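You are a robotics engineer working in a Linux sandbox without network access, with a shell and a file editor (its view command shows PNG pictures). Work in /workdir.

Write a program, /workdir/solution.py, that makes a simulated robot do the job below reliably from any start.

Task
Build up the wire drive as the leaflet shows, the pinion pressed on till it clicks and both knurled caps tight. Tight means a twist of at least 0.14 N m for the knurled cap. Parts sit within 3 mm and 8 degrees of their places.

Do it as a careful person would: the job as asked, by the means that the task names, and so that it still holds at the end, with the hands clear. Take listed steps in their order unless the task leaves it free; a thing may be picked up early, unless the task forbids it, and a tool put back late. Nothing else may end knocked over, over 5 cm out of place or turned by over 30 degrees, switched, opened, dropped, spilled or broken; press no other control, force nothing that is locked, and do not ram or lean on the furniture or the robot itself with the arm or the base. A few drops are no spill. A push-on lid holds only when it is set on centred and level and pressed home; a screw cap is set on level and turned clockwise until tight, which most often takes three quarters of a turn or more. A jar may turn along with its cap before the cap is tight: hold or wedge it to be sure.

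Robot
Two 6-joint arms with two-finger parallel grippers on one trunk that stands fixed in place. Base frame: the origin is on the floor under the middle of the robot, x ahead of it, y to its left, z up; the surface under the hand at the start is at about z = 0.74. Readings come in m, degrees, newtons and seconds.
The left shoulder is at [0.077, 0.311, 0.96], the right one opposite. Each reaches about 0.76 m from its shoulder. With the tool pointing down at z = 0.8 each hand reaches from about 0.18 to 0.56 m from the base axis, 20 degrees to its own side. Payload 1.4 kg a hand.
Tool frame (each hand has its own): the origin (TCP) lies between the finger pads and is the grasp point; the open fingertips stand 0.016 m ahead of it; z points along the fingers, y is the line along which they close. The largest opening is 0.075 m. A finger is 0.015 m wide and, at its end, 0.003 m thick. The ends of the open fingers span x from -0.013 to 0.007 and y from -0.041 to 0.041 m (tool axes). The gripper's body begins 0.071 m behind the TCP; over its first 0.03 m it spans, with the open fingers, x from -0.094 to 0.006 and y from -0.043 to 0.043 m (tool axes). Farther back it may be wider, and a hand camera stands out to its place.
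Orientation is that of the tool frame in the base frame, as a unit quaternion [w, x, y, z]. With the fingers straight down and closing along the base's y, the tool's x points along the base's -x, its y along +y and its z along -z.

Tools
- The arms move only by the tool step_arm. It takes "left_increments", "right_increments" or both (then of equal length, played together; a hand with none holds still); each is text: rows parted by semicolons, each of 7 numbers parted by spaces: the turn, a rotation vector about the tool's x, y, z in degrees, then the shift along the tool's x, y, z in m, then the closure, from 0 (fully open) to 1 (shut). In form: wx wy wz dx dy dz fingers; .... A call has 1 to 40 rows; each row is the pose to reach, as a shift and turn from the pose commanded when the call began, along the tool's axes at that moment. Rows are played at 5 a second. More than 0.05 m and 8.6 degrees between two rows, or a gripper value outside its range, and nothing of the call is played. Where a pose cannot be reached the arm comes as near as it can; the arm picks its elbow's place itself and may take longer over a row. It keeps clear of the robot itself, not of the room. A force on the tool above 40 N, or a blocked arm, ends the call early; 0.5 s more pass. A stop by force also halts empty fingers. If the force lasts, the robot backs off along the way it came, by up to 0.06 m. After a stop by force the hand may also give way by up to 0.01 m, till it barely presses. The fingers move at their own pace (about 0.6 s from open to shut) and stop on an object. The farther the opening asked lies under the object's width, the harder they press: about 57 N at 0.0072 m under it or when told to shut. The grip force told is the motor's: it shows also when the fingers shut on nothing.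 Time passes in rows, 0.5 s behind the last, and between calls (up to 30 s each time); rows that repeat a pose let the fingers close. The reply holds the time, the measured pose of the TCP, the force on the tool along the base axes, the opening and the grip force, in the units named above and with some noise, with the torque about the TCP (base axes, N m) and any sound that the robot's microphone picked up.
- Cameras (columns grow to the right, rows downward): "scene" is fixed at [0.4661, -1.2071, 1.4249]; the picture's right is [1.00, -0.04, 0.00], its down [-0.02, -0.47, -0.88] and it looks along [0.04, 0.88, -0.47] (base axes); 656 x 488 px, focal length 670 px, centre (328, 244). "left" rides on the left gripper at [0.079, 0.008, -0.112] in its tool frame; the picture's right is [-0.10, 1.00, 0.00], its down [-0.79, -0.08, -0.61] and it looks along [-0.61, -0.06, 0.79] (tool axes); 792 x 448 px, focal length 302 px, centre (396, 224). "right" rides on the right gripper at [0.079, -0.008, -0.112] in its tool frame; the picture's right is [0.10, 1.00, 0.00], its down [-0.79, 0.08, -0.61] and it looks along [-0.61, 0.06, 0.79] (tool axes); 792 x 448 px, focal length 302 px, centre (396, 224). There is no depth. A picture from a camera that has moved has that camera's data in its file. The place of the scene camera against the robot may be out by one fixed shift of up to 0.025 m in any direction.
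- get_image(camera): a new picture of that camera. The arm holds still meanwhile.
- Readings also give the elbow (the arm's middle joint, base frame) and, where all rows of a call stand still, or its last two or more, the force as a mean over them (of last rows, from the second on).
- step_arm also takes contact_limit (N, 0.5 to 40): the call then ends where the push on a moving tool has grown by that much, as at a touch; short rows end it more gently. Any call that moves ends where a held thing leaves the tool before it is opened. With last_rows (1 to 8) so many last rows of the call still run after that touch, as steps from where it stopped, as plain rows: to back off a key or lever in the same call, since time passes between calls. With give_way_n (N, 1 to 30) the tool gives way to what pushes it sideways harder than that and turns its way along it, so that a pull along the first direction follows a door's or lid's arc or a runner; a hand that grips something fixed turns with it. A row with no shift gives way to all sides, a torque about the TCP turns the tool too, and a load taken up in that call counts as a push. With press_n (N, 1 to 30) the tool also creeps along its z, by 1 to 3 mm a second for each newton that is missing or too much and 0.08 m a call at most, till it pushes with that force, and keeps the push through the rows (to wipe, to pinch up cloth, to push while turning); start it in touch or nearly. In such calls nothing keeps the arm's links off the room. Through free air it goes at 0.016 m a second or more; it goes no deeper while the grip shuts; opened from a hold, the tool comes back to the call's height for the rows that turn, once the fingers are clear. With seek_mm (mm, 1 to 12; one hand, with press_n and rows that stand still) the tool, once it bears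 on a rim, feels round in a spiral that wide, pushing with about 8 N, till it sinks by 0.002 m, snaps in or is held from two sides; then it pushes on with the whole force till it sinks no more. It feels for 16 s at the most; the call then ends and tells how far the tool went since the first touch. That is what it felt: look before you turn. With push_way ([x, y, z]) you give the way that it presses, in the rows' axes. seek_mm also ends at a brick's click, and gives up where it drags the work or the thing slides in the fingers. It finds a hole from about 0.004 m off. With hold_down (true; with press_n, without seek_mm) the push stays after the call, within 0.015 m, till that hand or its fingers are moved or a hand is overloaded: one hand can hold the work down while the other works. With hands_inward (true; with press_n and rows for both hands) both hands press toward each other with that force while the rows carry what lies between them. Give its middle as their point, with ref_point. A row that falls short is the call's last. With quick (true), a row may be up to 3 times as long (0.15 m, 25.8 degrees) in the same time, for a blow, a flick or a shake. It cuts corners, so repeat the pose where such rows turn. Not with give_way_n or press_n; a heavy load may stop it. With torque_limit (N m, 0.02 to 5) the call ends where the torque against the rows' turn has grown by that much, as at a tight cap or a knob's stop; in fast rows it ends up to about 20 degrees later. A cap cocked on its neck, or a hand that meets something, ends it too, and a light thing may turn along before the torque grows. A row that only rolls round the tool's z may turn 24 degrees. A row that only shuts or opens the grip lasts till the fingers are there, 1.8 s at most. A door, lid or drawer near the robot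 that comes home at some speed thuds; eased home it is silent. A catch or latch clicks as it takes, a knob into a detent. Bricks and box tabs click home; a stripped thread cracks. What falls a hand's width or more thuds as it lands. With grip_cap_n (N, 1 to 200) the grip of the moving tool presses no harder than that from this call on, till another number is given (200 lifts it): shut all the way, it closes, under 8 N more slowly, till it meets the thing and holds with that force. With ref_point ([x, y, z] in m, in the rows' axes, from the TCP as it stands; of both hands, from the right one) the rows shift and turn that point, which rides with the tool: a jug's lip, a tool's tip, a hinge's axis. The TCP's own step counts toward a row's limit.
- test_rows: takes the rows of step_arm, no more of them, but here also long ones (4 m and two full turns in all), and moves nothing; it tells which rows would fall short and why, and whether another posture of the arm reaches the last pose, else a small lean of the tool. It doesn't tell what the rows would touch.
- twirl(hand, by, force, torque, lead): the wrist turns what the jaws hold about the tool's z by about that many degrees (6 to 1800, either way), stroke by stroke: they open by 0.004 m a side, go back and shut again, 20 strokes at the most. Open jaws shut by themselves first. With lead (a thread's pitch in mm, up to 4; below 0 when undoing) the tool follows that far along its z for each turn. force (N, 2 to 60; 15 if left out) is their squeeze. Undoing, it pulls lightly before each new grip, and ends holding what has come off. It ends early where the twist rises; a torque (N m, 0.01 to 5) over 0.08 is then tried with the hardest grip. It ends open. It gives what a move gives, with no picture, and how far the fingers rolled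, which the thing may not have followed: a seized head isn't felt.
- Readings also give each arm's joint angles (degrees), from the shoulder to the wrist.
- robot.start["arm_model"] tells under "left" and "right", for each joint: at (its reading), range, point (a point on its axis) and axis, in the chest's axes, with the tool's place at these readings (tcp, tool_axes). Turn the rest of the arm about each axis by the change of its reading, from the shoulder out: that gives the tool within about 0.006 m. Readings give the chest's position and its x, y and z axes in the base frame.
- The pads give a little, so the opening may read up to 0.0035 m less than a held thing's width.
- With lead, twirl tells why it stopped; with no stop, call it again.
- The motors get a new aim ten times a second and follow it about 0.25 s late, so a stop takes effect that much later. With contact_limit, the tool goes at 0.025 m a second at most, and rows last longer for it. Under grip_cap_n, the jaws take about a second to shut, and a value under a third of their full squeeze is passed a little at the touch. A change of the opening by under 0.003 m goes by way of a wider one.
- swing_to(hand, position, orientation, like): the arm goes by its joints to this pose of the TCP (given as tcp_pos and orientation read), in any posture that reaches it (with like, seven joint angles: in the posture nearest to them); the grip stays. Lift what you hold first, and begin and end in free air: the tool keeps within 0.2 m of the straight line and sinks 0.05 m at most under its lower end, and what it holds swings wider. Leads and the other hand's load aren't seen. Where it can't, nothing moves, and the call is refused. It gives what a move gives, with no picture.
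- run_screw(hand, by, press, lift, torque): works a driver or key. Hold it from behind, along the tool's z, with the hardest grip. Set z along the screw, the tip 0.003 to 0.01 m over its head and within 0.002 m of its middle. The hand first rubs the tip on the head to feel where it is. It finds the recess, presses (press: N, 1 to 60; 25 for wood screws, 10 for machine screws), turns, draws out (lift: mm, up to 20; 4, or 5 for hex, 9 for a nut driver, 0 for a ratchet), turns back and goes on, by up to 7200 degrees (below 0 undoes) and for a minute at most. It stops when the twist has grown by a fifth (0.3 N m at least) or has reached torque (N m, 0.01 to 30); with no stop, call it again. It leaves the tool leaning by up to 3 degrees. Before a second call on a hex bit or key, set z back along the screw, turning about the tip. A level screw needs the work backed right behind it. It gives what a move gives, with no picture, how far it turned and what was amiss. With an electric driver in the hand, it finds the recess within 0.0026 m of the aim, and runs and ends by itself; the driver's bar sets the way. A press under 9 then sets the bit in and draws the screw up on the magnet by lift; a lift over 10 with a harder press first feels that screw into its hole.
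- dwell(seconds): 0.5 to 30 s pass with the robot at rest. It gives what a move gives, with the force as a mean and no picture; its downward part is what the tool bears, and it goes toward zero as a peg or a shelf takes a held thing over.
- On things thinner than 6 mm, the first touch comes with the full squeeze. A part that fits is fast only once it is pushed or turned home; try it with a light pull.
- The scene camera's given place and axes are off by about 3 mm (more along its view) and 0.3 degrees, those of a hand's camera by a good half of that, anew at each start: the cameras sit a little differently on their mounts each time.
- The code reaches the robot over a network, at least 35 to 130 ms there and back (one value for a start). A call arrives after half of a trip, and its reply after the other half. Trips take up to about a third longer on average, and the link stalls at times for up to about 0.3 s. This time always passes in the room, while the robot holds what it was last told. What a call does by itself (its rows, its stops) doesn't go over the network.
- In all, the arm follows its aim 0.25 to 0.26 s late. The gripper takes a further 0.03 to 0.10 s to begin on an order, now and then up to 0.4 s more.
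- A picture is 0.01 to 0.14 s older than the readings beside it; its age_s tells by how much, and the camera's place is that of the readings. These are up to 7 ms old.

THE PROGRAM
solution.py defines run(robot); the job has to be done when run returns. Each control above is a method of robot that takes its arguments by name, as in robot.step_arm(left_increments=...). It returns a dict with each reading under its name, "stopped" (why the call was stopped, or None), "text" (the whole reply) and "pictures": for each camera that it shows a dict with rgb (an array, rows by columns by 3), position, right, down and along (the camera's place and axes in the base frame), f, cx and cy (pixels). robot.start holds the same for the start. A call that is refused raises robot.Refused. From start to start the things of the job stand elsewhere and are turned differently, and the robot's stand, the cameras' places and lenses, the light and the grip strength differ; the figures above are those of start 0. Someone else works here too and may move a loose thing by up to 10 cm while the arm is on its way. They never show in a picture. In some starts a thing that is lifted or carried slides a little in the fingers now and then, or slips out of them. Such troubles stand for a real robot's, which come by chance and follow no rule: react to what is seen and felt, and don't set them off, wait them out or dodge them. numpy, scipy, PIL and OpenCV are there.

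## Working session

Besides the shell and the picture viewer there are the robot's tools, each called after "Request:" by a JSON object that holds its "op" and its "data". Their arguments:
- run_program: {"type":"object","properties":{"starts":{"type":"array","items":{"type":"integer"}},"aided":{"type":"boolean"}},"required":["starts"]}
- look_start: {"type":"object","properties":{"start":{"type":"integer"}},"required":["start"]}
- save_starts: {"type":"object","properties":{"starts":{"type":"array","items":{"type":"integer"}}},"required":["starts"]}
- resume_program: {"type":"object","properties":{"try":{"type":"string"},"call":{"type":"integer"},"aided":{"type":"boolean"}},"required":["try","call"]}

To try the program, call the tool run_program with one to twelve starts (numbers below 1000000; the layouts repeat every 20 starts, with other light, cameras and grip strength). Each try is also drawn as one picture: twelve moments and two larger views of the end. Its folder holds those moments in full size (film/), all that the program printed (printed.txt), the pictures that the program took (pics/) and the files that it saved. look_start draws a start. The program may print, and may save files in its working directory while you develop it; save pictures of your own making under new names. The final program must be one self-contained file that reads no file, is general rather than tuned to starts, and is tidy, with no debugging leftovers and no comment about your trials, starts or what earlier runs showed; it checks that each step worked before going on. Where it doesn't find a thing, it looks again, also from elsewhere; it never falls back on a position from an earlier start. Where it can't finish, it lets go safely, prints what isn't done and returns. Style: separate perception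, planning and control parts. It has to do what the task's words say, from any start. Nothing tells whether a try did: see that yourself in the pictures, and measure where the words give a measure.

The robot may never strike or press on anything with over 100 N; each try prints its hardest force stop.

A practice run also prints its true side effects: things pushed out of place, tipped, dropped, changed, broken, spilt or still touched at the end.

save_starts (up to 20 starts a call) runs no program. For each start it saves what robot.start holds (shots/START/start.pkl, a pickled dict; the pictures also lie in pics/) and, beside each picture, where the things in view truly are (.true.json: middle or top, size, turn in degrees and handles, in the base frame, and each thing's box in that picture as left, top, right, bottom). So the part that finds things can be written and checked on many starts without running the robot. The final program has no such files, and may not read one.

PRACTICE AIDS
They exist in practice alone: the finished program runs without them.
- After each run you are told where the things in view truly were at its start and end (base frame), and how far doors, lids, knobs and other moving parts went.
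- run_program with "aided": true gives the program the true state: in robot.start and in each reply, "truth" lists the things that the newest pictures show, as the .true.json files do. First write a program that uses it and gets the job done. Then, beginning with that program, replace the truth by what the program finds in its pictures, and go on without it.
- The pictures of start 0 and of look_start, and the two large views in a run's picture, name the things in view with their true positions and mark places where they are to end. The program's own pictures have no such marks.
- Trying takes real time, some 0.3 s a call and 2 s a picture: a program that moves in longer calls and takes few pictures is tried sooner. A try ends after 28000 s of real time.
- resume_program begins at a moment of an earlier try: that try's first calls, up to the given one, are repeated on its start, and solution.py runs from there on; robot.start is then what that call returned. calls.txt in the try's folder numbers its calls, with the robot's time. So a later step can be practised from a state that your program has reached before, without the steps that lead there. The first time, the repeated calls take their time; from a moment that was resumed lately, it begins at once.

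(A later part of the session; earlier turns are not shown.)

```bash
cd /workdir && ls && wc -l src/*.py solution.py && cat build.py
```

```text
__pycache__
_all.py
_res.py
arm_fit.py
ba0.py
base.py
build.py
crop.py
dev.py
dev2.py
devlog.py
e1.py
ed.py
exp_cap.py
exp_cap2.py
exp_drag.py
exp_drag2.py
exp_fric.py
exp_seek.py
exp_survey.py
exp_swing.py
find_test.out
find_test.py
fing_fit.py
fr.py
hdata.pkl
hdata.py
intr.py
kd.pkl
kin.py
kinfit.py
kinfit2.py
kv.py
lay.py
layouts.pkl
miss.py
mont.py
ortho.py
part_fit.py
parts_view.py
pfit.py
pics
plate.pkl
plate2.pkl
plate2.py
plate_fit.py
res.py
runs
sdata.py
shots
show.py
sk.py
solution.py
src
src_v1
src_v2
start0
sv.py
t1.py
t10.py
t11.py
t12.py
t13.py
t14.py
t15.py
t16.py
t17.py
t18.py
t19.py
t2.py
t20.py
t21.py
t22.py
t23.py
t24.py
t25.py
t3.py
t3a.out
t3b.out
t4.py
t5.py
t6.py
t7.py
t8.py
t9.py
ts.py
v
   126 src/a_geometry.py
   172 src/b_shape.py
   193 src/c_models.py
   220 src/d_fit.py
   127 src/e_find.py
   156 src/f_chain.py
   316 src/g_plan.py
   228 src/h_hand.py
   118 src/i_look.py
   220 src/j_work.py
   101 src/k_job.py
  2028 solution.py
  4005 total
import glob,sys
src=''.join(open(f).read() for f in sorted(glob.glob('/workdir/src/*.py')))
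if 'final' in sys.argv: src=''.join(l for l in src.splitlines(True) if not l.rstrip().endswith('#D'))
else:
    src+='\n'+open('/workdir/devlog.py').read()
    for a in sys.argv[1:]: src+='\n'+open(a).read()
compile(src,'s','exec');open('/workdir/solution.py','w').write(src)
```

```bash
cd /workdir && cat src/h_hand.py src/k_job.py
```

```text
# ----------------------------------------------------------------------------
# Control: the arms with their grippers and cameras
# ----------------------------------------------------------------------------

class Trouble(Exception):
    """Something did not go as planned."""


class NoPath(Trouble):
    """The hand cannot get to a place."""


def camera_pose(picture):
    axes = np.transpose([picture["right"], picture["down"], picture["along"]])
    return pose(picture["position"], Rotation.from_matrix(axes).as_matrix())


class Hand:
    """`reading` and `command` are the tool's poses as the robot has them; `tool` is its true pose in
    the housing's frame, with the `correction` from the last picture. `held` is the pose of the
    `load` in the tool's frame."""

    ROW_TURN, MOST_ROWS = 7.5, 40

    def __init__(self, robot, side, calibration):
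        self.robot, self.side, self.calibration = robot, side, calibration
        self.chain = calibration.chains[side]
        self.opening, self.load, self.hold, self.held, self.partner = FULL_OPENING, None, None, None, None
        self.note(robot.start)
        self.command, self.is_anchored, self.correction = self.reading, False, np.eye(4)
        picture = robot.start["pictures"][side]
        self.stated_mount = self.mount = inverse(self.reading) @ camera_pose(picture)
        self.fingers_found = False
        self.find_fingers(picture)

    def note(self, reply):
        w, x, y, z = reply[self.side + "_orientation"]
        self.angles = np.radians(reply[self.side + "_joint angles"])[Chain.USED]
        self.note_pose(pose(reply[self.side + "_tcp_pos"], Rotation.from_quat([x, y, z, w]).as_matrix()))
        self.gap, self.force = reply[self.side + "_finger_gap"], np.array(reply[self.side + "_force"])
        self.torque = np.array(reply[self.side + "_wrist_torque"])
        self.stopped, self.text = reply["stopped"], reply["text"]

    def note_pose(self, reading):
        self.reading = reading
        self.angles = self.chain.solve([reading], self.angles)[0][0]

    @property
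    def tool(self):
        return self.correction @ self.calibration.tools(self.side, self.angles)

    @property
    def load_frame(self):
        return self.tool @ self.held

    def burden(self):
        """What the hand holds, as a list of (shape, pose)."""
        return [(self.load.kind.shape, self.load_frame)] if self.load else []

    def cloud(self):
        carried_along = [apply(self.held, self.load.kind.shape.cloud)] if self.load else []
        return np.vstack([hand_cloud(max(self.gap, self.opening))] + carried_along)

    def find_fingers(self, picture):
        """Corrects the camera's place on the gripper by where the fingers show in its picture."""
        doubt = carried(spread(1.5, 0.05), inverse(self.stated_mount))
        fit = search_shape(View(picture, self.stated_mount), finger_pair(self.gap), [np.eye(4)], doubt)
        log('fingers %.2f' % fit.score, mmd(np.eye(4), fit.frame)) #D
        if fit.score > 0.7:
            self.mount, self.fingers_found = inverse(fit.frame) @ self.stated_mount, True

    def photograph(self):
        picture = self.robot.get_image(camera=self.side)["pictures"][self.side]
        self.note_pose(camera_pose(picture) @ inverse(self.stated_mount))
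        if not self.fingers_found and self.opening == FULL_OPENING:
            self.find_fingers(picture)
        return picture

    def view_of(self, picture, things=(), tool=None):
        """A picture of this hand's camera, with the hand and these (shape, pose) as its screens."""
        tool = self.tool if tool is None else tool
        screens = fingers_at(tool, self.gap) + [(PALM, tool)] + list(things)
        return View(picture, tool @ self.mount, [(shape, frame, 1.2 * MM) for shape, frame in screens])

    def send(self, control, path, **arguments):
        """Calls a control that leads the commanded pose along the path; tells whether it got to the end."""
        try:
            reply = control(**arguments)
        except self.robot.Refused as refusal:
            raise Trouble(f"the robot refused a move: {refusal}") from refusal
        self.note(reply)
        self.partner.note(reply)
        log('   ', self.side[0], 'rows' if 'hand' not in arguments else 'swing', len(path) - 1, {k: v for k, v in arguments.items() if np.ndim(v) == 0 and not isinstance(v, str)} or '', 'miss', mm(self.reading[:3, 3] - path[-1][:3, 3]), 'F', self.force, 'T', self.torque * 100, 'gap %.1f' % (self.gap * 1e3), extra(self)) #D
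        if not self.stopped:
            self.command = path[-1]
        elif "row's line" in self.stopped:
            passed = [blend(a, b, share) for a, b in zip(path, path[1:]) for share in np.linspace(0, 1, 9)]
            self.command = min(passed, key=lambda frame: np.dot(distance_between(frame, self.reading), (1, MM)))
        else:
            self.command, self.partner.is_anchored = self.reading, False
        if self.stopped or distance_between(self.command, self.reading)[0] > 8 * MM:
            self.is_anchored = False
        if self.load and not self.opening and (self.gap < self.hold.width / 3 or "left the tool" in self.text):
            self.load = None
            raise Trouble("the part slipped out of the fingers")
        return not self.stopped

    def play(self, readings, **options):
        """Sends the arm through these poses, one a row, and tells whether it got to the end."""
        closure = np.clip(1 - self.opening / FULL_OPENING, 0, 1)
        for first in range(0, len(readings), self.MOST_ROWS):
            path = [self.command] + readings[first:first + self.MOST_ROWS]
            steps = [step_between(self.command, reading) for reading in path[1:]]
            rows = ";".join(" ".join(f"{v:.5f}" for v in (*np.degrees(s[3:]), *s[:3], closure)) for s in steps)
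            if not self.send(self.robot.step_arm, path, **{self.side + "_increments": rows}, **options):
                return False
        return True

    def anchor(self):
        """Rows are steps from the commanded pose, which no reading tells and a stop leaves in doubt.
        This sets it anew; the hand must be in free air."""
        if not self.is_anchored and self.chain.room(self.angles) > 10:
            x, y, z, w = Rotation.from_matrix(self.command[:3, :3]).as_quat()
            like = np.zeros(7)
            like[Chain.USED] = np.degrees(self.angles)
            self.is_anchored = True
            self.send(self.robot.swing_to, [self.command] * 2, hand=self.side, position=self.command[:3, 3].tolist(),
                      orientation=[w, x, y, z], like=like.tolist())

    def follow(self, postures, pace=35 * MM):
        """Moves through free air along straight lines in joint space, easing in and out."""
        self.anchor()
        corners = np.vstack([self.angles, postures])
        fine = np.vstack([np.linspace(a, b, 20, endpoint=False) for a, b in zip(corners, corners[1:])] + [corners[-1]])
        tools = self.chain.tool(fine)
        moves = np.array([distance_between(a, b) for a, b in zip(tools, tools[1:])])
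        progress = np.r_[0, np.cumsum(np.maximum(moves[:, 0] / pace, moves[:, 1] / self.ROW_TURN))]
        lengths = np.r_[0.4, np.ones(int(np.ceil(progress[-1]))), 0.45, 0.15, 0.0]
        marks = np.cumsum(lengths) / lengths.sum() * progress[-1]
        rows = self.chain.tool(np.transpose([np.interp(marks, progress, joint) for joint in fine.T]))
        if not self.play(list(rows)):
            raise Trouble("the arm met something on its way")
        self.anchor()

    def line(self, *targets, pace=8 * MM, turn_pace=5.0, onward=False, **options):
        """Moves the tool along straight lines through these true poses. Going `onward`, the way that
        it came, it will trail its command much as it does now, and aims off for that."""
        lead = onward * 0.8 * (self.command - self.reading)[:3, 3]
        postures, reached = self.calibration.readings_for(self.side, inverse(self.correction) @ targets, self.angles)
        if not reached.all():
            raise Trouble("a pose is out of reach")
        corners, rows = [self.command] + [shifted(tool, lead) for tool in self.chain.tool(postures)], []
        for start, end in zip(corners, corners[1:]):
            count = 1 + int(np.max(np.divide(distance_between(start, end), (pace, turn_pace))))
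            rows += [blend(start, end, (k + 1) / count) for k in range(count)]
        return self.play(rows, **options)

    def reach(self, *targets, **options):
        """Like line, but makes up for ending a little off, and tells whether the tool got there."""
        self.line(*targets, **options)
        log('  at grip', mmd(targets[-1], self.tool)) #D
        if 1.8 * MM < distance_between(self.tool, targets[-1])[0] < 5.5 * MM:
            self.line(targets[-1], onward=True, contact_limit=10)
            log('  at grip', mmd(targets[-1], self.tool)) #D
        return distance_between(self.tool, targets[-1])[0] < 3.3 * MM

    def carry(self, *frames, **options):
        """Moves the load along straight lines through these poses."""
        return self.line(*(frame @ inverse(self.held) for frame in frames), **options)

    def relax(self):
        """Takes the strain out of the arm."""
        self.line(self.tool, pace=4 * MM)

    def set_opening(self, opening, **options):
        self.opening = opening
        self.play([self.command], **options)

    def grasp(self, width, force):
        """Shuts the fingers, and tells whether they hold something that wide; if not, opens them again."""
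        opening = self.opening
        self.set_opening(0.0, grip_cap_n=force)
        if abs(self.gap + 1.3 * MM - width) < 2.5 * MM:
            return True
        self.set_opening(opening)
        return False

    def heard(self, *sounds):
        return any(sound in line for line in self.text.splitlines() if line.startswith("heard") for sound in sounds)


class Rig:
    """Both hands. One works at a time, while the other waits out of its way."""

    PARKING = ((0.25, 0.46, 1.0), 20, 0)

    def __init__(self, robot):
        self.calibration = Calibration({side: Chain(robot.start, side) for side in ("right", "left")})
        self.hands = {side: Hand(robot, side, self.calibration) for side in self.calibration.chains}
        for hand, partner in itertools.permutations(self.hands.values()):
            hand.partner = partner
        self.scene, self.planner, self.active = Scene(), Planner(self.calibration), None

    def terrain(self, without=None):
        return Terrain(self.scene.things(without))

    def station(self, hand, position, yaw, tilt, midline=0.0):
        """A pose that is given in the base frame for the left hand, and mirrored for the right."""
        x, y, z = position
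        if hand.side == "right":
            y, yaw = midline - y, -yaw
        return inverse(self.calibration.housing) @ pose((x, y, z), tool_rotation(yaw, tilt))

    def travel(self, hand, goal):
        if self.active is not hand:
            self.park()
        self.active, hand.correction = hand, np.eye(4)
        postures = self.planner.route(hand.side, hand.angles, goal, hand.cloud(), self.terrain())
        if postures is None:
            raise NoPath("there is no free path")
        hand.follow(postures)

    def park(self):
        if self.active:
            self.travel(self.active, self.station(self.active, *self.PARKING))
        self.active = None


# ----------------------------------------------------------------------------
# The job: survey the bench, then fetch and fit each part in the leaflet's order
# ----------------------------------------------------------------------------

class Job:
    MOST_ATTEMPTS = 10
    RELAY_COST = 15

    def __init__(self, robot):
        self.rig = Rig(robot)
        self.scene, self.planner = self.rig.scene, self.rig.planner
        self.surveyor = Surveyor(self.rig)
        self.fitter = Fitter(self.rig, self.surveyor)

    def plan(self, kind, seat):
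        """A part, and the cheapest move that brings it to the seat or else to a handier place, if any does."""
        plans = [(np.inf, max(self.scene.loose_of(kind), key=lambda part: part.score), None)]
        for part in self.scene.loose_of(kind):
            terrain = self.rig.terrain(part)
            takings = self.planner.ends(kind, part.frame, part.rise, terrain)
            settings = self.planner.ends(kind, seat, kind.entry + HOVER, terrain)
            move = self.planner.direct(takings, settings)
            if move:
                plans.append((move.cost, part, move))
            if not kind.rest and (not move or move.cost > 2 * self.RELAY_COST):
                move = self.planner.relay(kind, takings, settings, terrain)
                if move:
                    plans.append((move.cost + self.RELAY_COST, part, move))
        return min(plans, key=lambda plan: plan[0])[1:]

    def install(self, kind, seat):
        """Fetches a part and fits it, by way of a place on the bench if need be."""
        for _ in range(4):
            if not self.scene.loose_of(kind):
                self.surveyor.search(kind)
            part, move = self.plan(kind, seat)
            if not move:
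                self.fitter.draw_out(part)
                continue
            hand = self.rig.hands[move.side]
            log('STEP', kind.name, move.side, 'hold', kind.holds.index(move.grip.hold), move.grip.yaw, move.grip.tilt, 'yaws', round(yaw_of(move.source)), round(yaw_of(move.target)), 'from', mm(move.source[:3, 3]), 'to', mm(move.target[:3, 3]), 'cost', round(move.cost), clock()) #D
            self.fitter.approach(part, move)
            self.fitter.pick(part, move)
            if np.allclose(move.target[:3, 3], seat[:3, 3]):
                return self.fitter.fit(hand, move.target)
            self.fitter.put_down(hand, move.target)
        raise Trouble("the part cannot be brought to its seat")

    def fitted_at(self, seat):
        return next((part for part in self.scene.fitted if distance_between(part.frame, seat)[0] < 7 * MM), None)

    def complete(self, kind, seat):
        """Does one step of the leaflet, or what is left of it."""
        if not self.fitted_at(seat):
            self.install(kind, seat)
        if kind is CAP:
            self.fitter.tighten(self.fitted_at(seat), seat)

    def free_hand(self):
        """After a trouble: puts back what the hand still holds, or lets go and draws back."""
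        hand = self.rig.active
        if hand and hand.load:
            hand.line(raised(hand.tool, 30 * MM), pace=5 * MM, contact_limit=25)
            self.fitter.put_down(hand, hand.load.frame)
        elif hand and not hand.opening:
            hand.set_opening(hand.gap + 8 * MM)
            self.fitter.withdraw(hand)

    def persist(self, action, *arguments):
        """Tries an action till it works; raises the last trouble if it never does."""
        for left in reversed(range(self.MOST_ATTEMPTS)):
            try:
                self.free_hand()
                return action(*arguments)
            except Trouble as trouble:
                log('TROUBLE', trouble, clock()) #D
                if 'not found' in str(trouble): raise #D
                if not left:
                    raise

    def work(self):
        """Does the job, and returns a line on each thing that is not done."""
        steps, undone = list(STEPS), []
        try:
            self.persist(self.surveyor.survey)
            while steps:
                kind, position = steps[0]
                self.persist(self.complete, kind, pose(np.array(position) * MM))
                steps.pop(0)
        except Trouble as trouble:
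            undone.append(f"to fit: {', '.join(kind.name for kind, _ in steps)} ({trouble})")
        try:
            self.persist(self.rig.park)
        except Trouble as trouble:
            undone.append(f"to clear the hands ({trouble})")
        return undone


def run(robot):
    for line in Job(robot).work():
        print("Not done:", line)
```

```bash
cd /workdir && cat src/j_work.py
```

```text
# ----------------------------------------------------------------------------
# Control: picking parts up, setting them down and fitting them
# ----------------------------------------------------------------------------

class Fitter:
    LOOK_DISTANCE = 45 * MM
    # Where to aim, in mm from a seat, at each try to get a part onto it.
    AIMS = ((0, 0), (0, 0), (-1.3, 0), (1.3, 0), (0, 1.3), (0, -1.3), (-2.5, 0), (2.5, 0))
    # The squeezes in N to run a cap down, to tighten it and to carry a part.
    LIGHT_GRIP, FIRM_GRIP, FULL_GRIP = 18, 40, 200
    # The twists in N m, with the joints' friction, that end a stroke and that a tight cap must stand.
    STROKE_TWIST, TIGHT_TWIST = 0.22, 0.34

    def __init__(self, rig, surveyor):
        self.rig, self.surveyor, self.scene, self.planner = rig, surveyor, rig.scene, rig.planner

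    def approach(self, part, move):
        """Brings the hand to where it sees the part closely, and looks."""
        hand, tool = self.rig.hands[move.side], move.source @ move.grip.tool
        hand.opening = self.planner.opening(tool, move.grip.hold, self.rig.terrain(part))
        self.rig.travel(hand, backed_off(tool, self.LOOK_DISTANCE))
        self.surveyor.locate(hand, part, 5, look_around=True)
        source = part.kind.spun_like(part.frame, move.source)
        if np.isinf(self.planner.costs(move.side, source[None], [move.grip], part.rise, self.rig.terrain(part))):
            raise Trouble("the grip does not suit the part as it lies")

    def pick(self, part, move):
        hand, hold = self.rig.hands[move.side], move.grip.hold

        def source():
            return part.kind.spun_like(part.frame, move.source)

        hand.opening = self.planner.opening(source() @ move.grip.tool, hold, self.rig.terrain(part))
        hand.line(backed_off(source() @ move.grip.tool, 22 * MM))
        self.surveyor.locate(hand, part, 2)
        target = source() @ move.grip.tool
        if not (hand.reach(backed_off(target, 14 * MM), target, pace=4 * MM, onward=True, contact_limit=15)
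                and hand.grasp(hold.width, self.FULL_GRIP)):
            self.withdraw(hand)
            raise Trouble("the fingers missed the part")
        self.scene.loose.remove(part)
        part.frame = source()
        hand.load, hand.hold, hand.held = part, hold, inverse(hand.tool) @ part.frame
        hand.held[1, 3] = inverse(move.grip.tool)[1, 3]
        self.surveyor.measure_load(hand, lifted=False)
        lifted = raised(hand.tool, part.rise)
        if not hand.line(lifted, pace=5 * MM, contact_limit=25) and distance_between(hand.tool, lifted)[0] > 9 * MM:
            self.scene.loose.append(self.release(hand))
            raise Trouble("the part does not come free")

    def draw_out(self, part):
        """Slides a part along the bench with the shut fingers, to where it may be gripped."""
        hook = self.planner.hook(part, self.rig.terrain(part))
        if not hook:
            self.scene.loose.remove(part)
            raise Trouble("no grip suits the part")
        side, tool, pull = hook
        log('HOOK', part.kind.name, side, mm(part.frame[:3, 3]), mm(pull), clock()) #D
        hand = self.rig.hands[side]
        hand.opening = 1 * MM
        self.rig.travel(hand, shifted(raised(tool, 25 * MM), pull / 2))
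        self.surveyor.observe(hand)
        hand.line(raised(tool, 12 * MM), pace=4 * MM)
        self.surveyor.observe(hand)
        pressed = raised(tool, -6 * MM)
        hand.line(pressed, shifted(pressed, pull), pace=2.5 * MM, contact_limit=20)
        part.frame = shifted(part.frame, (hand.tool - tool)[:3, 3] * (0.85, 0.85, 0))
        part.score = min(part.score, 0.25)
        hand.line(raised(hand.tool, 25 * MM), pace=4 * MM)

    def withdraw(self, hand):
        hand.line(backed_off(hand.tool, 8 * MM), backed_off(hand.tool, 32 * MM), pace=6 * MM)

    def release(self, hand):
        """Lets go of the load and draws back. Returns the part, with the pose it was left in."""
        hand.relax()
        part, hand.load = hand.load, None
        part.frame = hand.tool @ hand.held
        hand.set_opening(self.planner.opening(hand.tool, hand.hold, self.rig.terrain()))
        self.withdraw(hand)
        return part

    def put_down(self, hand, frame):
        """Sets the load down on the bench, or a guide in its holder."""
        if hand.load.kind.rest:
            self.lower(hand, frame)
        else:
            self.rig.travel(hand, raised(frame, HOVER) @ inverse(hand.held))
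            self.surveyor.measure_load(hand)
            hand.correction = np.eye(4)
            hand.carry(raised(frame, 5 * MM), raised(frame, -3 * MM), pace=3 * MM, contact_limit=12)
        part = self.release(hand)
        part.frame = slid_to(frame, part.frame)
        self.scene.loose.append(part)

    def align(self, hand, aim):
        """Brings the load to just over its pin or slot."""
        entry = hand.load.kind.entry
        for _ in range(2):
            hand.carry(raised(aim, entry + 9 * MM), raised(aim, entry + 4.5 * MM), pace=3 * MM)
            self.surveyor.measure_load(hand)
            if lean_of(hand.load_frame) < 2:
                break
        for height in (4, 3.3, 2.6):
            log('  aligned', mmd(aim, hand.load_frame)) #D
            if np.linalg.norm((hand.load_frame - aim)[:2, 3]) < 0.8 * MM:
                break
            hand.carry(raised(aim, entry + height * MM), onward=True)

    def lower(self, hand, seat):
        """Gets the load down its pin or into its slot, trying around the place if it lands on a rim.
        A pinion or a cap is only set on."""
        kind = hand.load.kind
        self.rig.travel(hand, raised(seat, kind.entry + HOVER) @ inverse(hand.held))
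        self.surveyor.measure_load(hand)
        for offset in self.AIMS:
            aim = shifted(seat, np.r_[offset, 0] * MM)
            self.align(hand, aim)
            hand.carry(raised(aim, kind.entry - (4 if kind is CAP else 5.5) * MM), pace=2 * MM, onward=True, contact_limit=14)
            self.surveyor.measure_load(hand)
            across, height = np.linalg.norm((hand.load_frame - seat)[:2, 3]), (hand.load_frame - seat)[2, 3]
            log('  entered', mmd(seat, hand.load_frame)) #D
            if kind is CAP and across < 1.6 * MM and height < kind.entry - 1 * MM:
                return
            if height < kind.entry - 2.5 * MM:
                if kind in (PINION, CAP):
                    return
                hand.carry(raised(seat, -2 * MM), pace=3 * MM, contact_limit=15)
                log('  down', mmd(seat, hand.load_frame)) #D
                if (hand.load_frame - seat)[2, 3] < 3.5 * MM:
                    return
            hand.line(raised(hand.tool, 6 * MM), pace=3 * MM)
        raise Trouble("the part does not go onto its seat")

    def press_home(self, hand, seat):
        """Presses harder step by step till the load clicks."""
        for depth in (2, 5, 8, 11, 14):
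            hand.carry(raised(seat, -depth * MM), pace=2 * MM, contact_limit=30)
            if hand.heard("snap", "click"):
                return
        raise Trouble("the pinion did not click home")

    def fit(self, hand, seat):
        kind = hand.load.kind
        self.lower(hand, seat @ level_pose((0, 0, 0), 3 * kind.swing))
        if kind is PINION:
            self.press_home(hand, seat)
        if kind.swing:
            hand.carry(raised(seat, 0.5 * MM) @ level_pose((0, 0, 0), -kind.swing), turn_pace=1.5)
        part = self.release(hand)
        part.frame = raised(seat, THREAD_LENGTH * (kind is CAP))
        if kind is not PINION:
            self.confirm(hand, part)
        self.scene.fitted.append(part)

    def confirm(self, hand, part, sink=0.0):
        """Looks, and if need be looks again from farther back, whether a part sits where it should or
        up to `sink` lower; returns its pose. If it does not, it counts as loose again."""
        for again in (False, True):
            if again:
                with contextlib.suppress(NoPath):
                    self.rig.travel(hand, backed_off(hand.tool, 25 * MM))
            fit = self.surveyor.inspect(hand, part, part.frame)
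            length, angle = distance_between(raised(part.frame, np.clip((fit.frame - part.frame)[2, 3], -sink, 0)), fit.frame)
            if fit.score > 0.4 and length < 2.5 * MM and angle < 5:
                return fit.frame
        if fit.score > 0.4:
            part.frame = fit.frame
            self.scene.loose.append(part)
        raise Trouble("the part does not sit right")

    def tighten(self, cap, seat):
        """Screws a cap down, stroke by stroke, till it stands a firm twist."""
        stroke = self.planner.stroke(seat, self.rig.terrain(cap))
        if not stroke:
            raise Trouble("no grip suits the cap")
        side, start, sweep = stroke
        log('STROKE', side, sweep, clock()) #D
        hand, width = self.rig.hands[side], CAP.holds[0].width
        hand.opening = width + STROKE_PLAY
        self.rig.travel(hand, backed_off(raised(start, THREAD_LENGTH), 25 * MM))
        self.scene.fitted.remove(cap)
        cap.frame = raised(seat, THREAD_LENGTH)
        height = np.clip((self.confirm(hand, cap, THREAD_LENGTH) - seat)[2, 3], 0, THREAD_LENGTH)
        cap.frame = raised(seat, height)
        self.scene.fitted.append(cap)

        def arc(angle):
            now = -yaw_of(hand.tool @ inverse(start))
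            angles = np.linspace(now, angle, 2 + int(abs(angle - now) / 6))[1:]
            return [turned_about(raised(start, height - 0.5 * MM), seat[:3, 3], turn_z(-a)) for a in angles]

        def stands_twist():
            for angle in range(18, min(sweep, 70), 6):
                hand.line(*arc(angle), turn_pace=3)
                if hand.torque[2] > self.TIGHT_TWIST:
                    return True
            return False

        resists = is_tight = False
        for count in range(int(1.3 * 360 * THREAD_LENGTH / THREAD_PITCH / sweep) + 3):
            hand.anchor()
            back = arc(0)
            if not (hand.reach(*back, back[-1], back[-1], pace=4 * MM, turn_pace=7, **{} if count else {"contact_limit": 15})
                    and hand.grasp(width, self.FIRM_GRIP if resists else self.LIGHT_GRIP)):
                break
            if resists:
                is_tight, resists = stands_twist(), False
            else:
                resists = not hand.line(*arc(sweep), turn_pace=7, torque_limit=self.STROKE_TWIST)
                height = max(0.0, height - THREAD_PITCH * sweep / 360)
            hand.set_opening(width + STROKE_PLAY)
            if is_tight:
                break
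        self.withdraw(hand)
        cap.frame = raised(seat, height)
        if not is_tight or distance_between(seat, self.surveyor.inspect(hand, cap, cap.frame).frame)[0] > 2.5 * MM:
            raise Trouble("the cap is not tight")
```

```bash
cd /workdir && cat src/g_plan.py src/i_look.py
```

```text
# ----------------------------------------------------------------------------
# Planning: what stands where, grips that suit both ends of a part's way,
# and paths around things. All poses are in the housing's frame.
# ----------------------------------------------------------------------------

PAD, FINGERTIP = np.array([0, 0, 11.5 * MM]), np.array([0, 0, 15.5 * MM])
TILTS = (-30, -20, -10, 0, 8, 14, 20, 25, 30, 35, 40, 44, 50, 55)
LEAST_PLAY, STROKE_PLAY = 5 * MM, 14 * MM
RELAY_AREA = np.array([(-0.14, -0.34), (0.05, 0.42)])


class Scene:
    """What is believed to stand where."""

    def __init__(self):
        self.loose, self.fitted, self.holders = [], [], {}

    def loose_of(self, kind):
        return [part for part in self.loose if part.kind is kind]

    def unfitted(self, kind):
        return sum(step[0] is kind for step in STEPS) - sum(part.kind is kind for part in self.fitted)

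    def fixtures(self, without=None):
        """The housing, first, with what is fitted to it, as (shape, pose)."""
        return [(HOUSING, np.eye(4))] + [(part.kind.shape, part.frame) for part in self.fitted if part is not without]

    def things(self, without=None):
        holders = [(HOLDER, frame) for frame in self.holders.values()]
        loose = [(part.kind.shape, part.frame) for part in self.loose if part is not without]
        return self.fixtures(without) + holders + loose

    def landmark(self):
        """The housing as one shape with the round parts on it, which sit most exactly; and all other things."""
        shape, others = Shape().join(HOUSING), self.things()[1 + len(self.fitted):]
        for part in self.fitted:
            if part.kind.is_round:
                shape.join(part.kind.shape, part.frame[:3, 3], 0.5)
            else:
                others.append((part.kind.shape, part.frame))
        return shape.done(20), others

    def admit(self, new):
        """Takes in a sighting, unless it is faint or a better one stands against it."""
        kind = new.kind
        if new.score < 0.2 or any(kind.shape.meets(new.frame, *fixture) for fixture in self.fixtures()):
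            return
        known = next((part for part in self.loose if part.is_like(new)), None)
        if known:
            if new.score / new.distance > known.score / max(known.distance, 0.2):
                known.frame, known.distance = new.frame, new.distance
            known.score = max(known.score, new.score)
            new = known
        else:
            rivals = [part for part in self.loose if part.meets(new) or new.meets(part)]
            kin = [part for part in self.loose_of(kind) if part not in rivals]
            if len(kin) >= self.unfitted(kind) and new.score < 0.45:
                rivals.append(min(kin, key=lambda part: part.score))
            if any(part.score >= new.score for part in rivals):
                return
            log('  new', kind.name, '%.2f' % new.score, mm(new.frame[:3, 3]), round(yaw_of(new.frame)), [part.kind.name for part in rivals]) #D
            self.loose = [part for part in self.loose if part not in rivals] + [new]
        if kind.rest:
            self.holders[kind] = new.frame


class Terrain:
    """The heights of things on a millimetre grid, widened by several margins."""

    MARGINS = (1, 2, 3, 4, 6, 10, 15)
    CORNER = WORK_AREA[0]

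    def __init__(self, things):
        heights = np.full(np.round((WORK_AREA[1] - self.CORNER) / MM).astype(int), BENCH, np.float32)
        for shape, frame in things:
            for planes, _, _, corners in shape.solids:
                cells = (apply(frame, corners)[:, :2] - self.CORNER) / MM
                low, high = (np.clip(edge, 0, heights.shape).astype(int) for edge in (cells.min(0), cells.max(0) + 1))
                normals = planes[:, :3] @ frame[:3, :3].T
                places = (np.moveaxis(np.mgrid[low[0]:high[0], low[1]:high[1]], 0, -1) + 0.5) * MM + self.CORNER
                rises = np.where(np.abs(normals[:, 2]) < 1e-4, 1e-4, normals[:, 2])
                levels = (normals @ frame[:3, 3] - planes[:, 3] - places @ normals[:, :2].T) / rises
                top, bottom = levels[..., rises > 0].min(-1), levels[..., rises < 0].max(-1)
                patch = heights[low[0]:high[0], low[1]:high[1]]
                patch[...] = np.where(top > bottom, np.maximum(patch, top), patch)
        self.things, self.maps, self.highest = things, [], heights.max()
        for growth in np.diff((0,) + self.MARGINS):
            span = np.arange(-growth, growth + 1)
            reach = growth + (0.5 if len(self.maps) % 2 else 0.2)
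            heights = cv2.dilate(heights, np.uint8(np.hypot(span, span[:, None]) <= reach))
            self.maps.append(heights)

    def gap(self, points):
        """Roughly how far the points keep from the things themselves, under overhangs too."""
        return min(shape.gap(apply(inverse(frame), points)) for shape, frame in self.things)

    def clearance(self, frames, cloud, above=np.inf):
        """The widest margin that the cloud keeps at each pose, in m; 0 if none.
        Upward it need keep no more than `above`."""
        points = np.float32(frames[:, None, :3, 3]) + np.float32(cloud) @ np.float32(frames[:, :3, :3]).transpose(0, 2, 1)
        owner, index = np.nonzero(points[..., 2] < self.highest + self.MARGINS[-1] * MM)
        points = points[owner, index]
        cells = np.clip(((points[:, :2] - self.CORNER) / MM).astype(int), 0, np.array(self.maps[0].shape) - 1)
        result, heights = np.full(len(frames), self.MARGINS[-1] * MM), points[:, 2]
        for level in reversed(range(len(self.MARGINS))):
            near = heights < self.maps[level][cells[:, 0], cells[:, 1]] + min(self.MARGINS[level] * MM, above)
            owner, cells, heights = owner[near], cells[near], heights[near]
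            result[owner] = self.MARGINS[level - 1] * MM if level else 0.0
        return result


class Grip:
    """A hold with the hand's yaw and tilt, and so the tool's pose in the part's frame."""

    def __init__(self, hold, yaw, tilt):
        self.hold, self.yaw, self.tilt = hold, yaw, tilt
        rotation = tool_rotation(yaw, tilt)
        self.tool = pose(hold.middle - rotation @ PAD, rotation)


class Move:
    """One hand takes a part with a grip, as if it stood at `source`, and brings it to `target`."""

    def __init__(self, side, grip, source, target, cost):
        self.side, self.grip, self.source, self.target, self.cost = side, grip, source, target, cost


def backed_off(tools, distance):
    """Tool poses drawn back, half along the vertical and half along their fingers."""
    result = np.array(tools)
    result[..., :3, 3] += distance * unit(UP - result[..., :3, 2])
    return result


def spun(kind, frame, step=10):
    """The poses in which a part looks as it does in this one."""
    return np.array([frame @ level_pose((0, 0, 0), spin) for spin in (range(0, 360, step) if kind.is_round else [0])])


class Planner:
    def __init__(self, calibration):
        self.calibration = calibration

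    def postures(self, side, tools):
        """The postures for these tool poses, and the room each leaves: below 0 if out of reach."""
        angles, reached = self.calibration.readings_for(side, tools)
        return angles, np.where(reached, self.calibration.chains[side].room(angles), -99.0)

    def strain(self, side, tools, rise):
        """What it costs to work at each pose and to rise from it; infinite if out of reach."""
        costs = np.full(len(tools), np.inf)
        slant = np.degrees(np.arccos(np.clip(-tools[:, 2, 2], -1, 1)))
        hopeful = np.flatnonzero(slant < 65)
        if len(hopeful):
            angles, room = self.postures(side, tools[hopeful])
            good = room >= 2
            hopeful, angles, room = hopeful[good], angles[good], room[good]
        if len(hopeful):
            room = np.minimum(room, self.postures(side, tools[hopeful] + pose(UP * rise) - np.eye(4))[1])
            wrist = np.degrees(np.abs(angles[:, 4:] - (np.pi / 2, 0))) @ (0.05, 0.02)
            costs[hopeful] = np.where(room < 2, np.inf, 0.8 * np.maximum(12 - room, 0) + wrist)
        return costs + 0.1 * slant + 0.3 * np.maximum(slant - 35, 0)

    @staticmethod
    def crowding(tools, opening, terrain):
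        """What it costs to come so near to things; infinite if the hand would touch one."""
        cloud = hand_cloud(opening)
        body = cloud[:, 2] < -25 * MM
        free = terrain.clearance(tools, cloud[body]) - 2 * MM
        for back in (0, 12 * MM, 25 * MM):
            free = np.minimum(free, terrain.clearance(backed_off(tools, back), cloud[~body], 0.8 * MM))
        return np.where(free < 0.5 * MM, np.inf, 3.0 * np.maximum(4 - free / MM, 0))

    def costs(self, side, frames, grips, rise, terrain, play=LEAST_PLAY):
        """The cost of each grip at each pose of a part, as an array of grips by poses."""
        tools = (frames[None] @ np.array([grip.tool for grip in grips])[:, None]).reshape(-1, 4, 4)
        costs = self.strain(side, tools, rise)
        for hold in {grip.hold for grip in grips}:
            chosen = np.repeat([grip.hold is hold for grip in grips], len(frames)) & np.isfinite(costs)
            costs[chosen] += hold.cost / 2 + self.crowding(tools[chosen], hold.width + min(hold.play, play), terrain)
        return costs.reshape(len(grips), len(frames))

    def opening(self, tool, hold, terrain):
        """How wide to open: so that the fingers keep as far from the part as from its neighbours."""
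        for play in np.arange(hold.play, LEAST_PLAY, -2 * MM):
            cloud = hand_cloud(hold.width + play)
            if terrain.clearance(tool[None], cloud[cloud[:, 2] > -45 * MM], 0.0)[0] >= min(play / 2, 3 * MM):
                return hold.width + play
        return hold.width + min(hold.play, LEAST_PLAY)

    def ends(self, kind, frame, rise, terrain):
        """For each hand and grip that suits a part at this pose: the cost, and the pose as spun for it."""
        grips = GRIPS[kind]
        frames, ends = spun(kind, frame), {}
        for side in self.calibration.chains:
            for grip, costs in zip(grips, self.costs(side, frames, grips, rise, terrain)):
                if np.isfinite(costs.min()):
                    ends[side, grip] = costs.min(), frames[costs.argmin()]
        return ends

    @staticmethod
    def direct(takings, settings):
        """The cheapest move between two ends, or None."""
        moves = [Move(*key, takings[key][1], settings[key][1], takings[key][0] + settings[key][0])
                 for key in takings if key in settings]
        return min(moves, key=lambda move: move.cost, default=None)

    def relay(self, kind, takings, settings, terrain):
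        """The move to a free spot on the bench that makes for the cheapest way in two moves, or None."""
        room = grid(np.array([(-0.02, -0.02), (0.021, 0.021)]), 0.005, 0.02)
        spots = [spot for spot in grid(RELAY_AREA, 0.06, BENCH) if terrain.clearance(pose(spot)[None], room)[0] > 0.01]
        frames = np.array([level_pose(spot, yaw) for spot in spots for yaw in range(0, 360, 20)])

        def tables(ends):
            for side in self.calibration.chains:
                grips = sorted((grip for hand, grip in ends if hand == side), key=lambda grip: ends[side, grip][0])[:4]
                for grip in grips:
                    yield (side, grip), ends[side, grip][0] + self.costs(side, frames, [grip], HOVER, terrain)[0]

        firsts, seconds = dict(tables(takings)), dict(tables(settings))
        if not firsts or not seconds:
            return None
        onward = np.min(list(seconds.values()), axis=0)
        if kind.is_round:
            onward = np.repeat(onward.reshape(len(spots), -1).min(1), len(frames) // len(spots))
        cramped = np.where(terrain.clearance(frames, kind.shape.cloud + UP * 1 * MM, 0.0) > 10 * MM, 0, np.inf)
        moves = []
        for key, costs in firsts.items():
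            source = takings[key][1]
            costs = costs + onward + cramped + 20 * np.linalg.norm(frames[:, :3, 3] - source[:3, 3], axis=1)
            moves.append(Move(*key, source, frames[costs.argmin()], costs.min()))
        return min((move for move in moves if np.isfinite(move.cost)), key=lambda move: move.cost, default=None)

    def hook(self, part, terrain):
        """How to draw out a part that no grip suits: the hand, the tool's pose with its shut fingers
        laid flat over the part's far upper edge, and the pull; or None."""
        body = apply(part.frame, part.kind.shape.cloud)
        crown = body[body[:, 2] > body[:, 2].max() - 2 * MM]
        middle, shares, hooks = np.r_[crown[:, :2].mean(0), body[:, 2].max()], np.linspace(0, 1, 5), []
        pulls = {way: turn_z(way) @ (-60 * MM, 0, 0) for way in range(-120, 121, 4)}
        gaps = {way: np.array([terrain.gap(body + share * pull) for share in shares]) for way, pull in pulls.items()}
        for heading, veer, offset in itertools.product(range(-100, 101, 4), (-20, 0, 20), (-5 * MM, 0, 5 * MM)):
            pull, gap = pulls[heading + veer], gaps[heading + veer]
            if gap.min() < min(gap[0] - 1.5 * MM, 4 * MM):
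                continue
            ahead, aside, _ = ((crown - middle) @ turn_z(heading)).T
            tip = middle + turn_z(heading) @ (ahead[np.abs(aside) < 7 * MM].max(initial=0) + 9 * MM, offset, 0)
            rotations = [tool_rotation(heading, tilt) @ turn_z(roll) for tilt in (45, 52, 58, 63) for roll in (-90, 90)]
            tools = np.array([pose(tip + share * pull - r @ FINGERTIP, r) for r in rotations for share in shares])
            crowding = np.maximum(4 - terrain.clearance(tools, hand_cloud(0.0), 0.8 * MM) / MM, 0)
            awkwardness = 0.1 * abs(veer) + (0.4 * abs(offset) - np.minimum(gap, 30 * MM).mean()) / MM
            for side in self.calibration.chains:
                costs = self.strain(side, tools, HOVER) + np.where(crowding < 3.5, 6 * crowding, np.inf)
                for tool, way in zip(tools[::len(shares)], costs.reshape(len(rotations), -1)):
                    hooks.append((way.mean() + awkwardness, side, tool, pull))
        return min((hook for hook in hooks if np.isfinite(hook[0])), key=lambda hook: hook[0], default=[None])[1:]

    def stroke(self, cap, terrain):
        """The longest clockwise turn of a cap about its axis: the hand, the tool's pose at the start,
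        and the angle; or None. The elbow stays well bent, since a stretched arm wanders."""
        frames = np.array([cap @ level_pose((0, 0, 0), -spin) for spin in range(0, 720, 6)])
        grips, strokes = GRIPS[CAP], []
        for side in self.calibration.chains:
            for grip, costs in zip(grips, np.tile(self.costs(side, frames[:60], grips, HOVER, terrain, STROKE_PLAY), 2)):
                postures = self.postures(side, frames @ grip.tool)[0]
                good = np.r_[np.abs(np.diff(postures, axis=0)).max(1) < 0.2, False] & (costs < 12)
                good &= postures[:, Chain.ELBOW] > np.radians(50)
                for first in np.flatnonzero(good[:60]):
                    count = min(np.argmin(good[first:]), 26)
                    if count > 6:
                        cost = costs[first:first + count].mean() - count
                        strokes.append((cost, side, frames[first] @ grip.tool, 6 * (count - 1)))
        return min(strokes, key=lambda stroke: stroke[0])[1:] if strokes else None

    def lifted(self, side, tool, height):
        """The posture with the tool raised, and drawn toward the shoulder if its reach calls for it."""
        shoulder = apply(inverse(self.calibration.housing), self.calibration.chains[side].shoulder)
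        inward = unit((shoulder - tool[:3, 3]) * (1, 1, 0))
        angles, room = self.postures(side, [shifted(tool, UP * height + inward * pull) for pull in np.arange(0, 0.15, 0.01)])
        return angles[np.argmax(room >= 0)] if np.any(room >= 0) else None

    def route(self, side, angles, goal, cloud, terrain):
        """Postures that lead to the goal, clear of the terrain and no higher than need be; or None."""
        (last,), (room,) = self.postures(side, [goal])
        if room < -6:
            return None
        ends = np.array([self.calibration.tools(side, angles), goal])
        snug = terrain.clearance(ends, cloud)

        def is_clear(first, second):
            steps = np.linspace(first, second, 2 + int(np.degrees(np.abs(second - first).max()) / 1.5))
            tools = self.calibration.tools(side, steps)
            away = np.linalg.norm(tools[:, None, :3, 3] - ends[:, :3, 3], axis=2)
            needed = np.minimum((snug - 2.5 * MM + 0.12 * away).min(1), 14 * MM)
            return np.all(terrain.clearance(tools, cloud) >= needed)

        def ways_up(tool, posture):
            """For each height, a posture that can be reached straight up or else veering to a side."""
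            yield 0.0, posture
            for rise in (0.02, 0.045, 0.08, 0.12, 0.17, 0.23):
                for veer in np.vstack([np.zeros(3), Shape.spokes(UP, 8) * 0.35 * rise]):
                    via = self.lifted(side, shifted(tool, veer), rise)
                    if via is not None and is_clear(posture, via):
                        yield rise, via
                        break

        firsts, seconds = dict(ways_up(ends[0], angles)), dict(ways_up(goal, last))
        for up, down in sorted(itertools.product(firsts, seconds), key=sum):
            if is_clear(firsts[up], seconds[down]):
                return np.array([firsts[up], seconds[down], last])
        return None


GRIPS = {kind: [Grip(hold, yaw, tilt) for hold in kind.holds for yaw in hold.yaws for tilt in TILTS] for kind, _ in STEPS}


# ----------------------------------------------------------------------------
# Perception: looking with the hands' cameras, and keeping the scene up to date
# ----------------------------------------------------------------------------

class Surveyor:
    # Poses of the left hand in the base frame: position, yaw and tilt.
    LOOKOUTS = [((0.36, 0.10, 0.99), -15, 5), ((0.42, 0.01, 0.89), -35, 30), ((0.53, 0.13, 0.93), -70, 18),
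                ((0.50, 0.24, 0.96), 0, 22), ((0.36, 0.29, 0.98), 0, 0), ((0.52, 0.33, 0.87), -25, 35),
                ((0.575, 0.14, 0.85), -80, 40)]
    MIDLINE = -0.05

    def __init__(self, rig):
        self.rig, self.scene, self.calibration = rig, rig.scene, rig.calibration

    def observe(self, hand):
        """Takes a picture, and refines the calibration and the hand's pose by the housing in it."""
        picture, hand.correction = hand.photograph(), np.eye(4)
        landmark, others = self.scene.landmark()
        view = hand.view_of(picture, others + hand.burden())
        if self.calibration.sightings:
            fit = search_shape(view, landmark, [np.eye(4)], 4 * self.calibration.doubt(hand.side, hand.angles), 4)
        else:
            fit = find_housing(view)
        log('  housing %.2f %d' % (fit.score, fit.count), mmd(np.eye(4), fit.frame)) #D
        if fit.score > 0.55 and fit.count > 60:
            seen = inverse(hand.tool) @ fit.frame
            self.calibration.add(hand.side, hand.angles, seen, fit.covariance)
            hand.correction = inverse(hand.tool @ seen)
        keep(hand, picture, self.scene) #D
        return picture

    def look_round(self, hand):
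        """Yields a picture from each lookout that the hand can get to."""
        hand.opening = FULL_OPENING
        for lookout in self.LOOKOUTS:
            with contextlib.suppress(NoPath):
                self.rig.travel(hand, self.rig.station(hand, *lookout, self.MIDLINE))
                yield self.observe(hand)

    def survey(self):
        """Lets each hand look over its half of the bench."""
        for hand in self.rig.hands.values():
            pictures = [(picture, hand.angles) for picture in self.look_round(hand)]
            for picture, angles in pictures if self.calibration.sightings else ():
                self.take_stock(hand, picture, self.calibration.tools(hand.side, angles))
        if not self.calibration.sightings:
            raise Trouble("the housing was not found")
        for part in self.scene.loose: log('have', part.kind.name, '%.2f' % part.score, mm(part.frame[:3, 3]), round(yaw_of(part.frame)), truly(part.kind, part.frame)) #D

    def search(self, kind):
        """Looks from one place after another, till a loose part of this kind shows."""
        for hand in sorted(self.rig.hands.values(), key=lambda hand: hand is not self.rig.active):
            for picture in self.look_round(hand):
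                self.take_stock(hand, picture)
                if self.scene.loose_of(kind):
                    return
        raise Trouble("the part was not found")

    def take_stock(self, hand, picture, tool=None, area=WORK_AREA):
        """Enters the loose parts that a picture shows in the scene, and strikes out those that are gone."""
        palette = Palette(hand.view_of(picture, self.scene.fixtures(), tool))
        sightings = []
        for part in list(self.scene.loose):
            if hand.view_of(picture, self.scene.things(part), tool).shows_well(part.kind.shape, part.frame):
                sightings.append(sight_part(palette, part.kind, [part.frame]))
                if sightings[-1].score < 0.07:
                    log('  gone', part.kind.name, mm(part.frame[:3, 3]), '%.2f' % sightings[-1].score) #D
                    self.scene.loose.remove(part)
        for kind in filter(self.scene.unfitted, dict(STEPS)):
            for guesses in palette.guesses(kind, area, 4):
                if not any(sure.score > 0.55 and sure.meets(Part(kind, guesses[0])) for sure in sightings):
                    sightings.append(sight_part(palette, kind, guesses))
        for sighting in sorted(sightings, key=lambda sighting: -sighting.score):
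            self.scene.admit(sighting)

    def locate(self, hand, part, reach, look_around=False):
        """Measures a loose part's pose from close by; it is within `reach` mm and degrees of where it was."""
        picture = self.observe(hand)
        hand.correction = np.eye(4)
        if look_around:
            self.take_stock(hand, picture, area=part.middle[:2] + np.array([[-0.16], [0.16]]))
            if part not in self.scene.loose:
                raise Trouble("the part is no longer where it was")
        view = hand.view_of(picture, self.scene.things(part))
        prior = part.frame
        fit = search_shape(view, part.kind.shape, [prior], resting_doubt(prior, reach))
        log('  locate %.2f %d' % (fit.score, fit.count), mmd(prior, fit.frame), truly(part.kind, fit.frame)) #D
        if fit.score < 0.4:
            self.scene.loose.remove(part)
            raise Trouble("the part is no longer where it was")
        part.frame = slid_to(prior, fit.frame)
        hand.correction = part.frame @ inverse(fit.frame)

    def measure_load(self, hand, lifted=True):
        """Finds how the load sits in the fingers. Their closing may have pushed it; once lifted,
        it may have slid, or even turned."""
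        view = hand.view_of(self.observe(hand), self.scene.things())
        shape, prior = hand.load.kind.shape, hand.load_frame
        pinch = inverse(pose(PAD)) @ hand.held
        fit = fit_shape([view], shape, prior, carried(spread(0.6, (0.5, 0.7, 0.7)), pinch), blurs=(2, 1.2, 0.8))
        slips = [carried(spread((3, 0.7, 3), turns), pinch) for turns in (1, (1, 8, 3))]
        line = '  held %d %.2f %s' % (fit.count, fit.score, mmd(prior, fit.frame)) #D
        for doubt in slips if lifted else [resting_doubt(prior, 3)]:
            other = search_shape(view, shape, [prior], doubt)
            line += ' %.2f %s' % (other.score, mmd(prior, other.frame) + ' SLID' if other.beats(fit, 0.05) else '') #D
            fit = other if other.beats(fit, 0.05) else fit
        log(line, truly(hand.load.kind, fit.frame)) #D
        hand.held = inverse(hand.tool) @ fit.frame

    def inspect(self, hand, part, frame):
        """The fit of a part that should sit at this pose."""
        view, shape = hand.view_of(self.observe(hand), self.scene.things(part)), part.kind.shape
        near = fit_shape([view], shape, frame, spread(1, (0.7, 0.7, 3)))
        far = search_shape(view, shape, [frame], spread(4, 6))
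        log('  inspect %.2f %.2f %d' % (near.score, far.score, near.count), mmd(frame, near.frame), mmd(frame, far.frame), truly(part.kind, frame)) #D
        return far if far.beats(near, 0.15) else near
```

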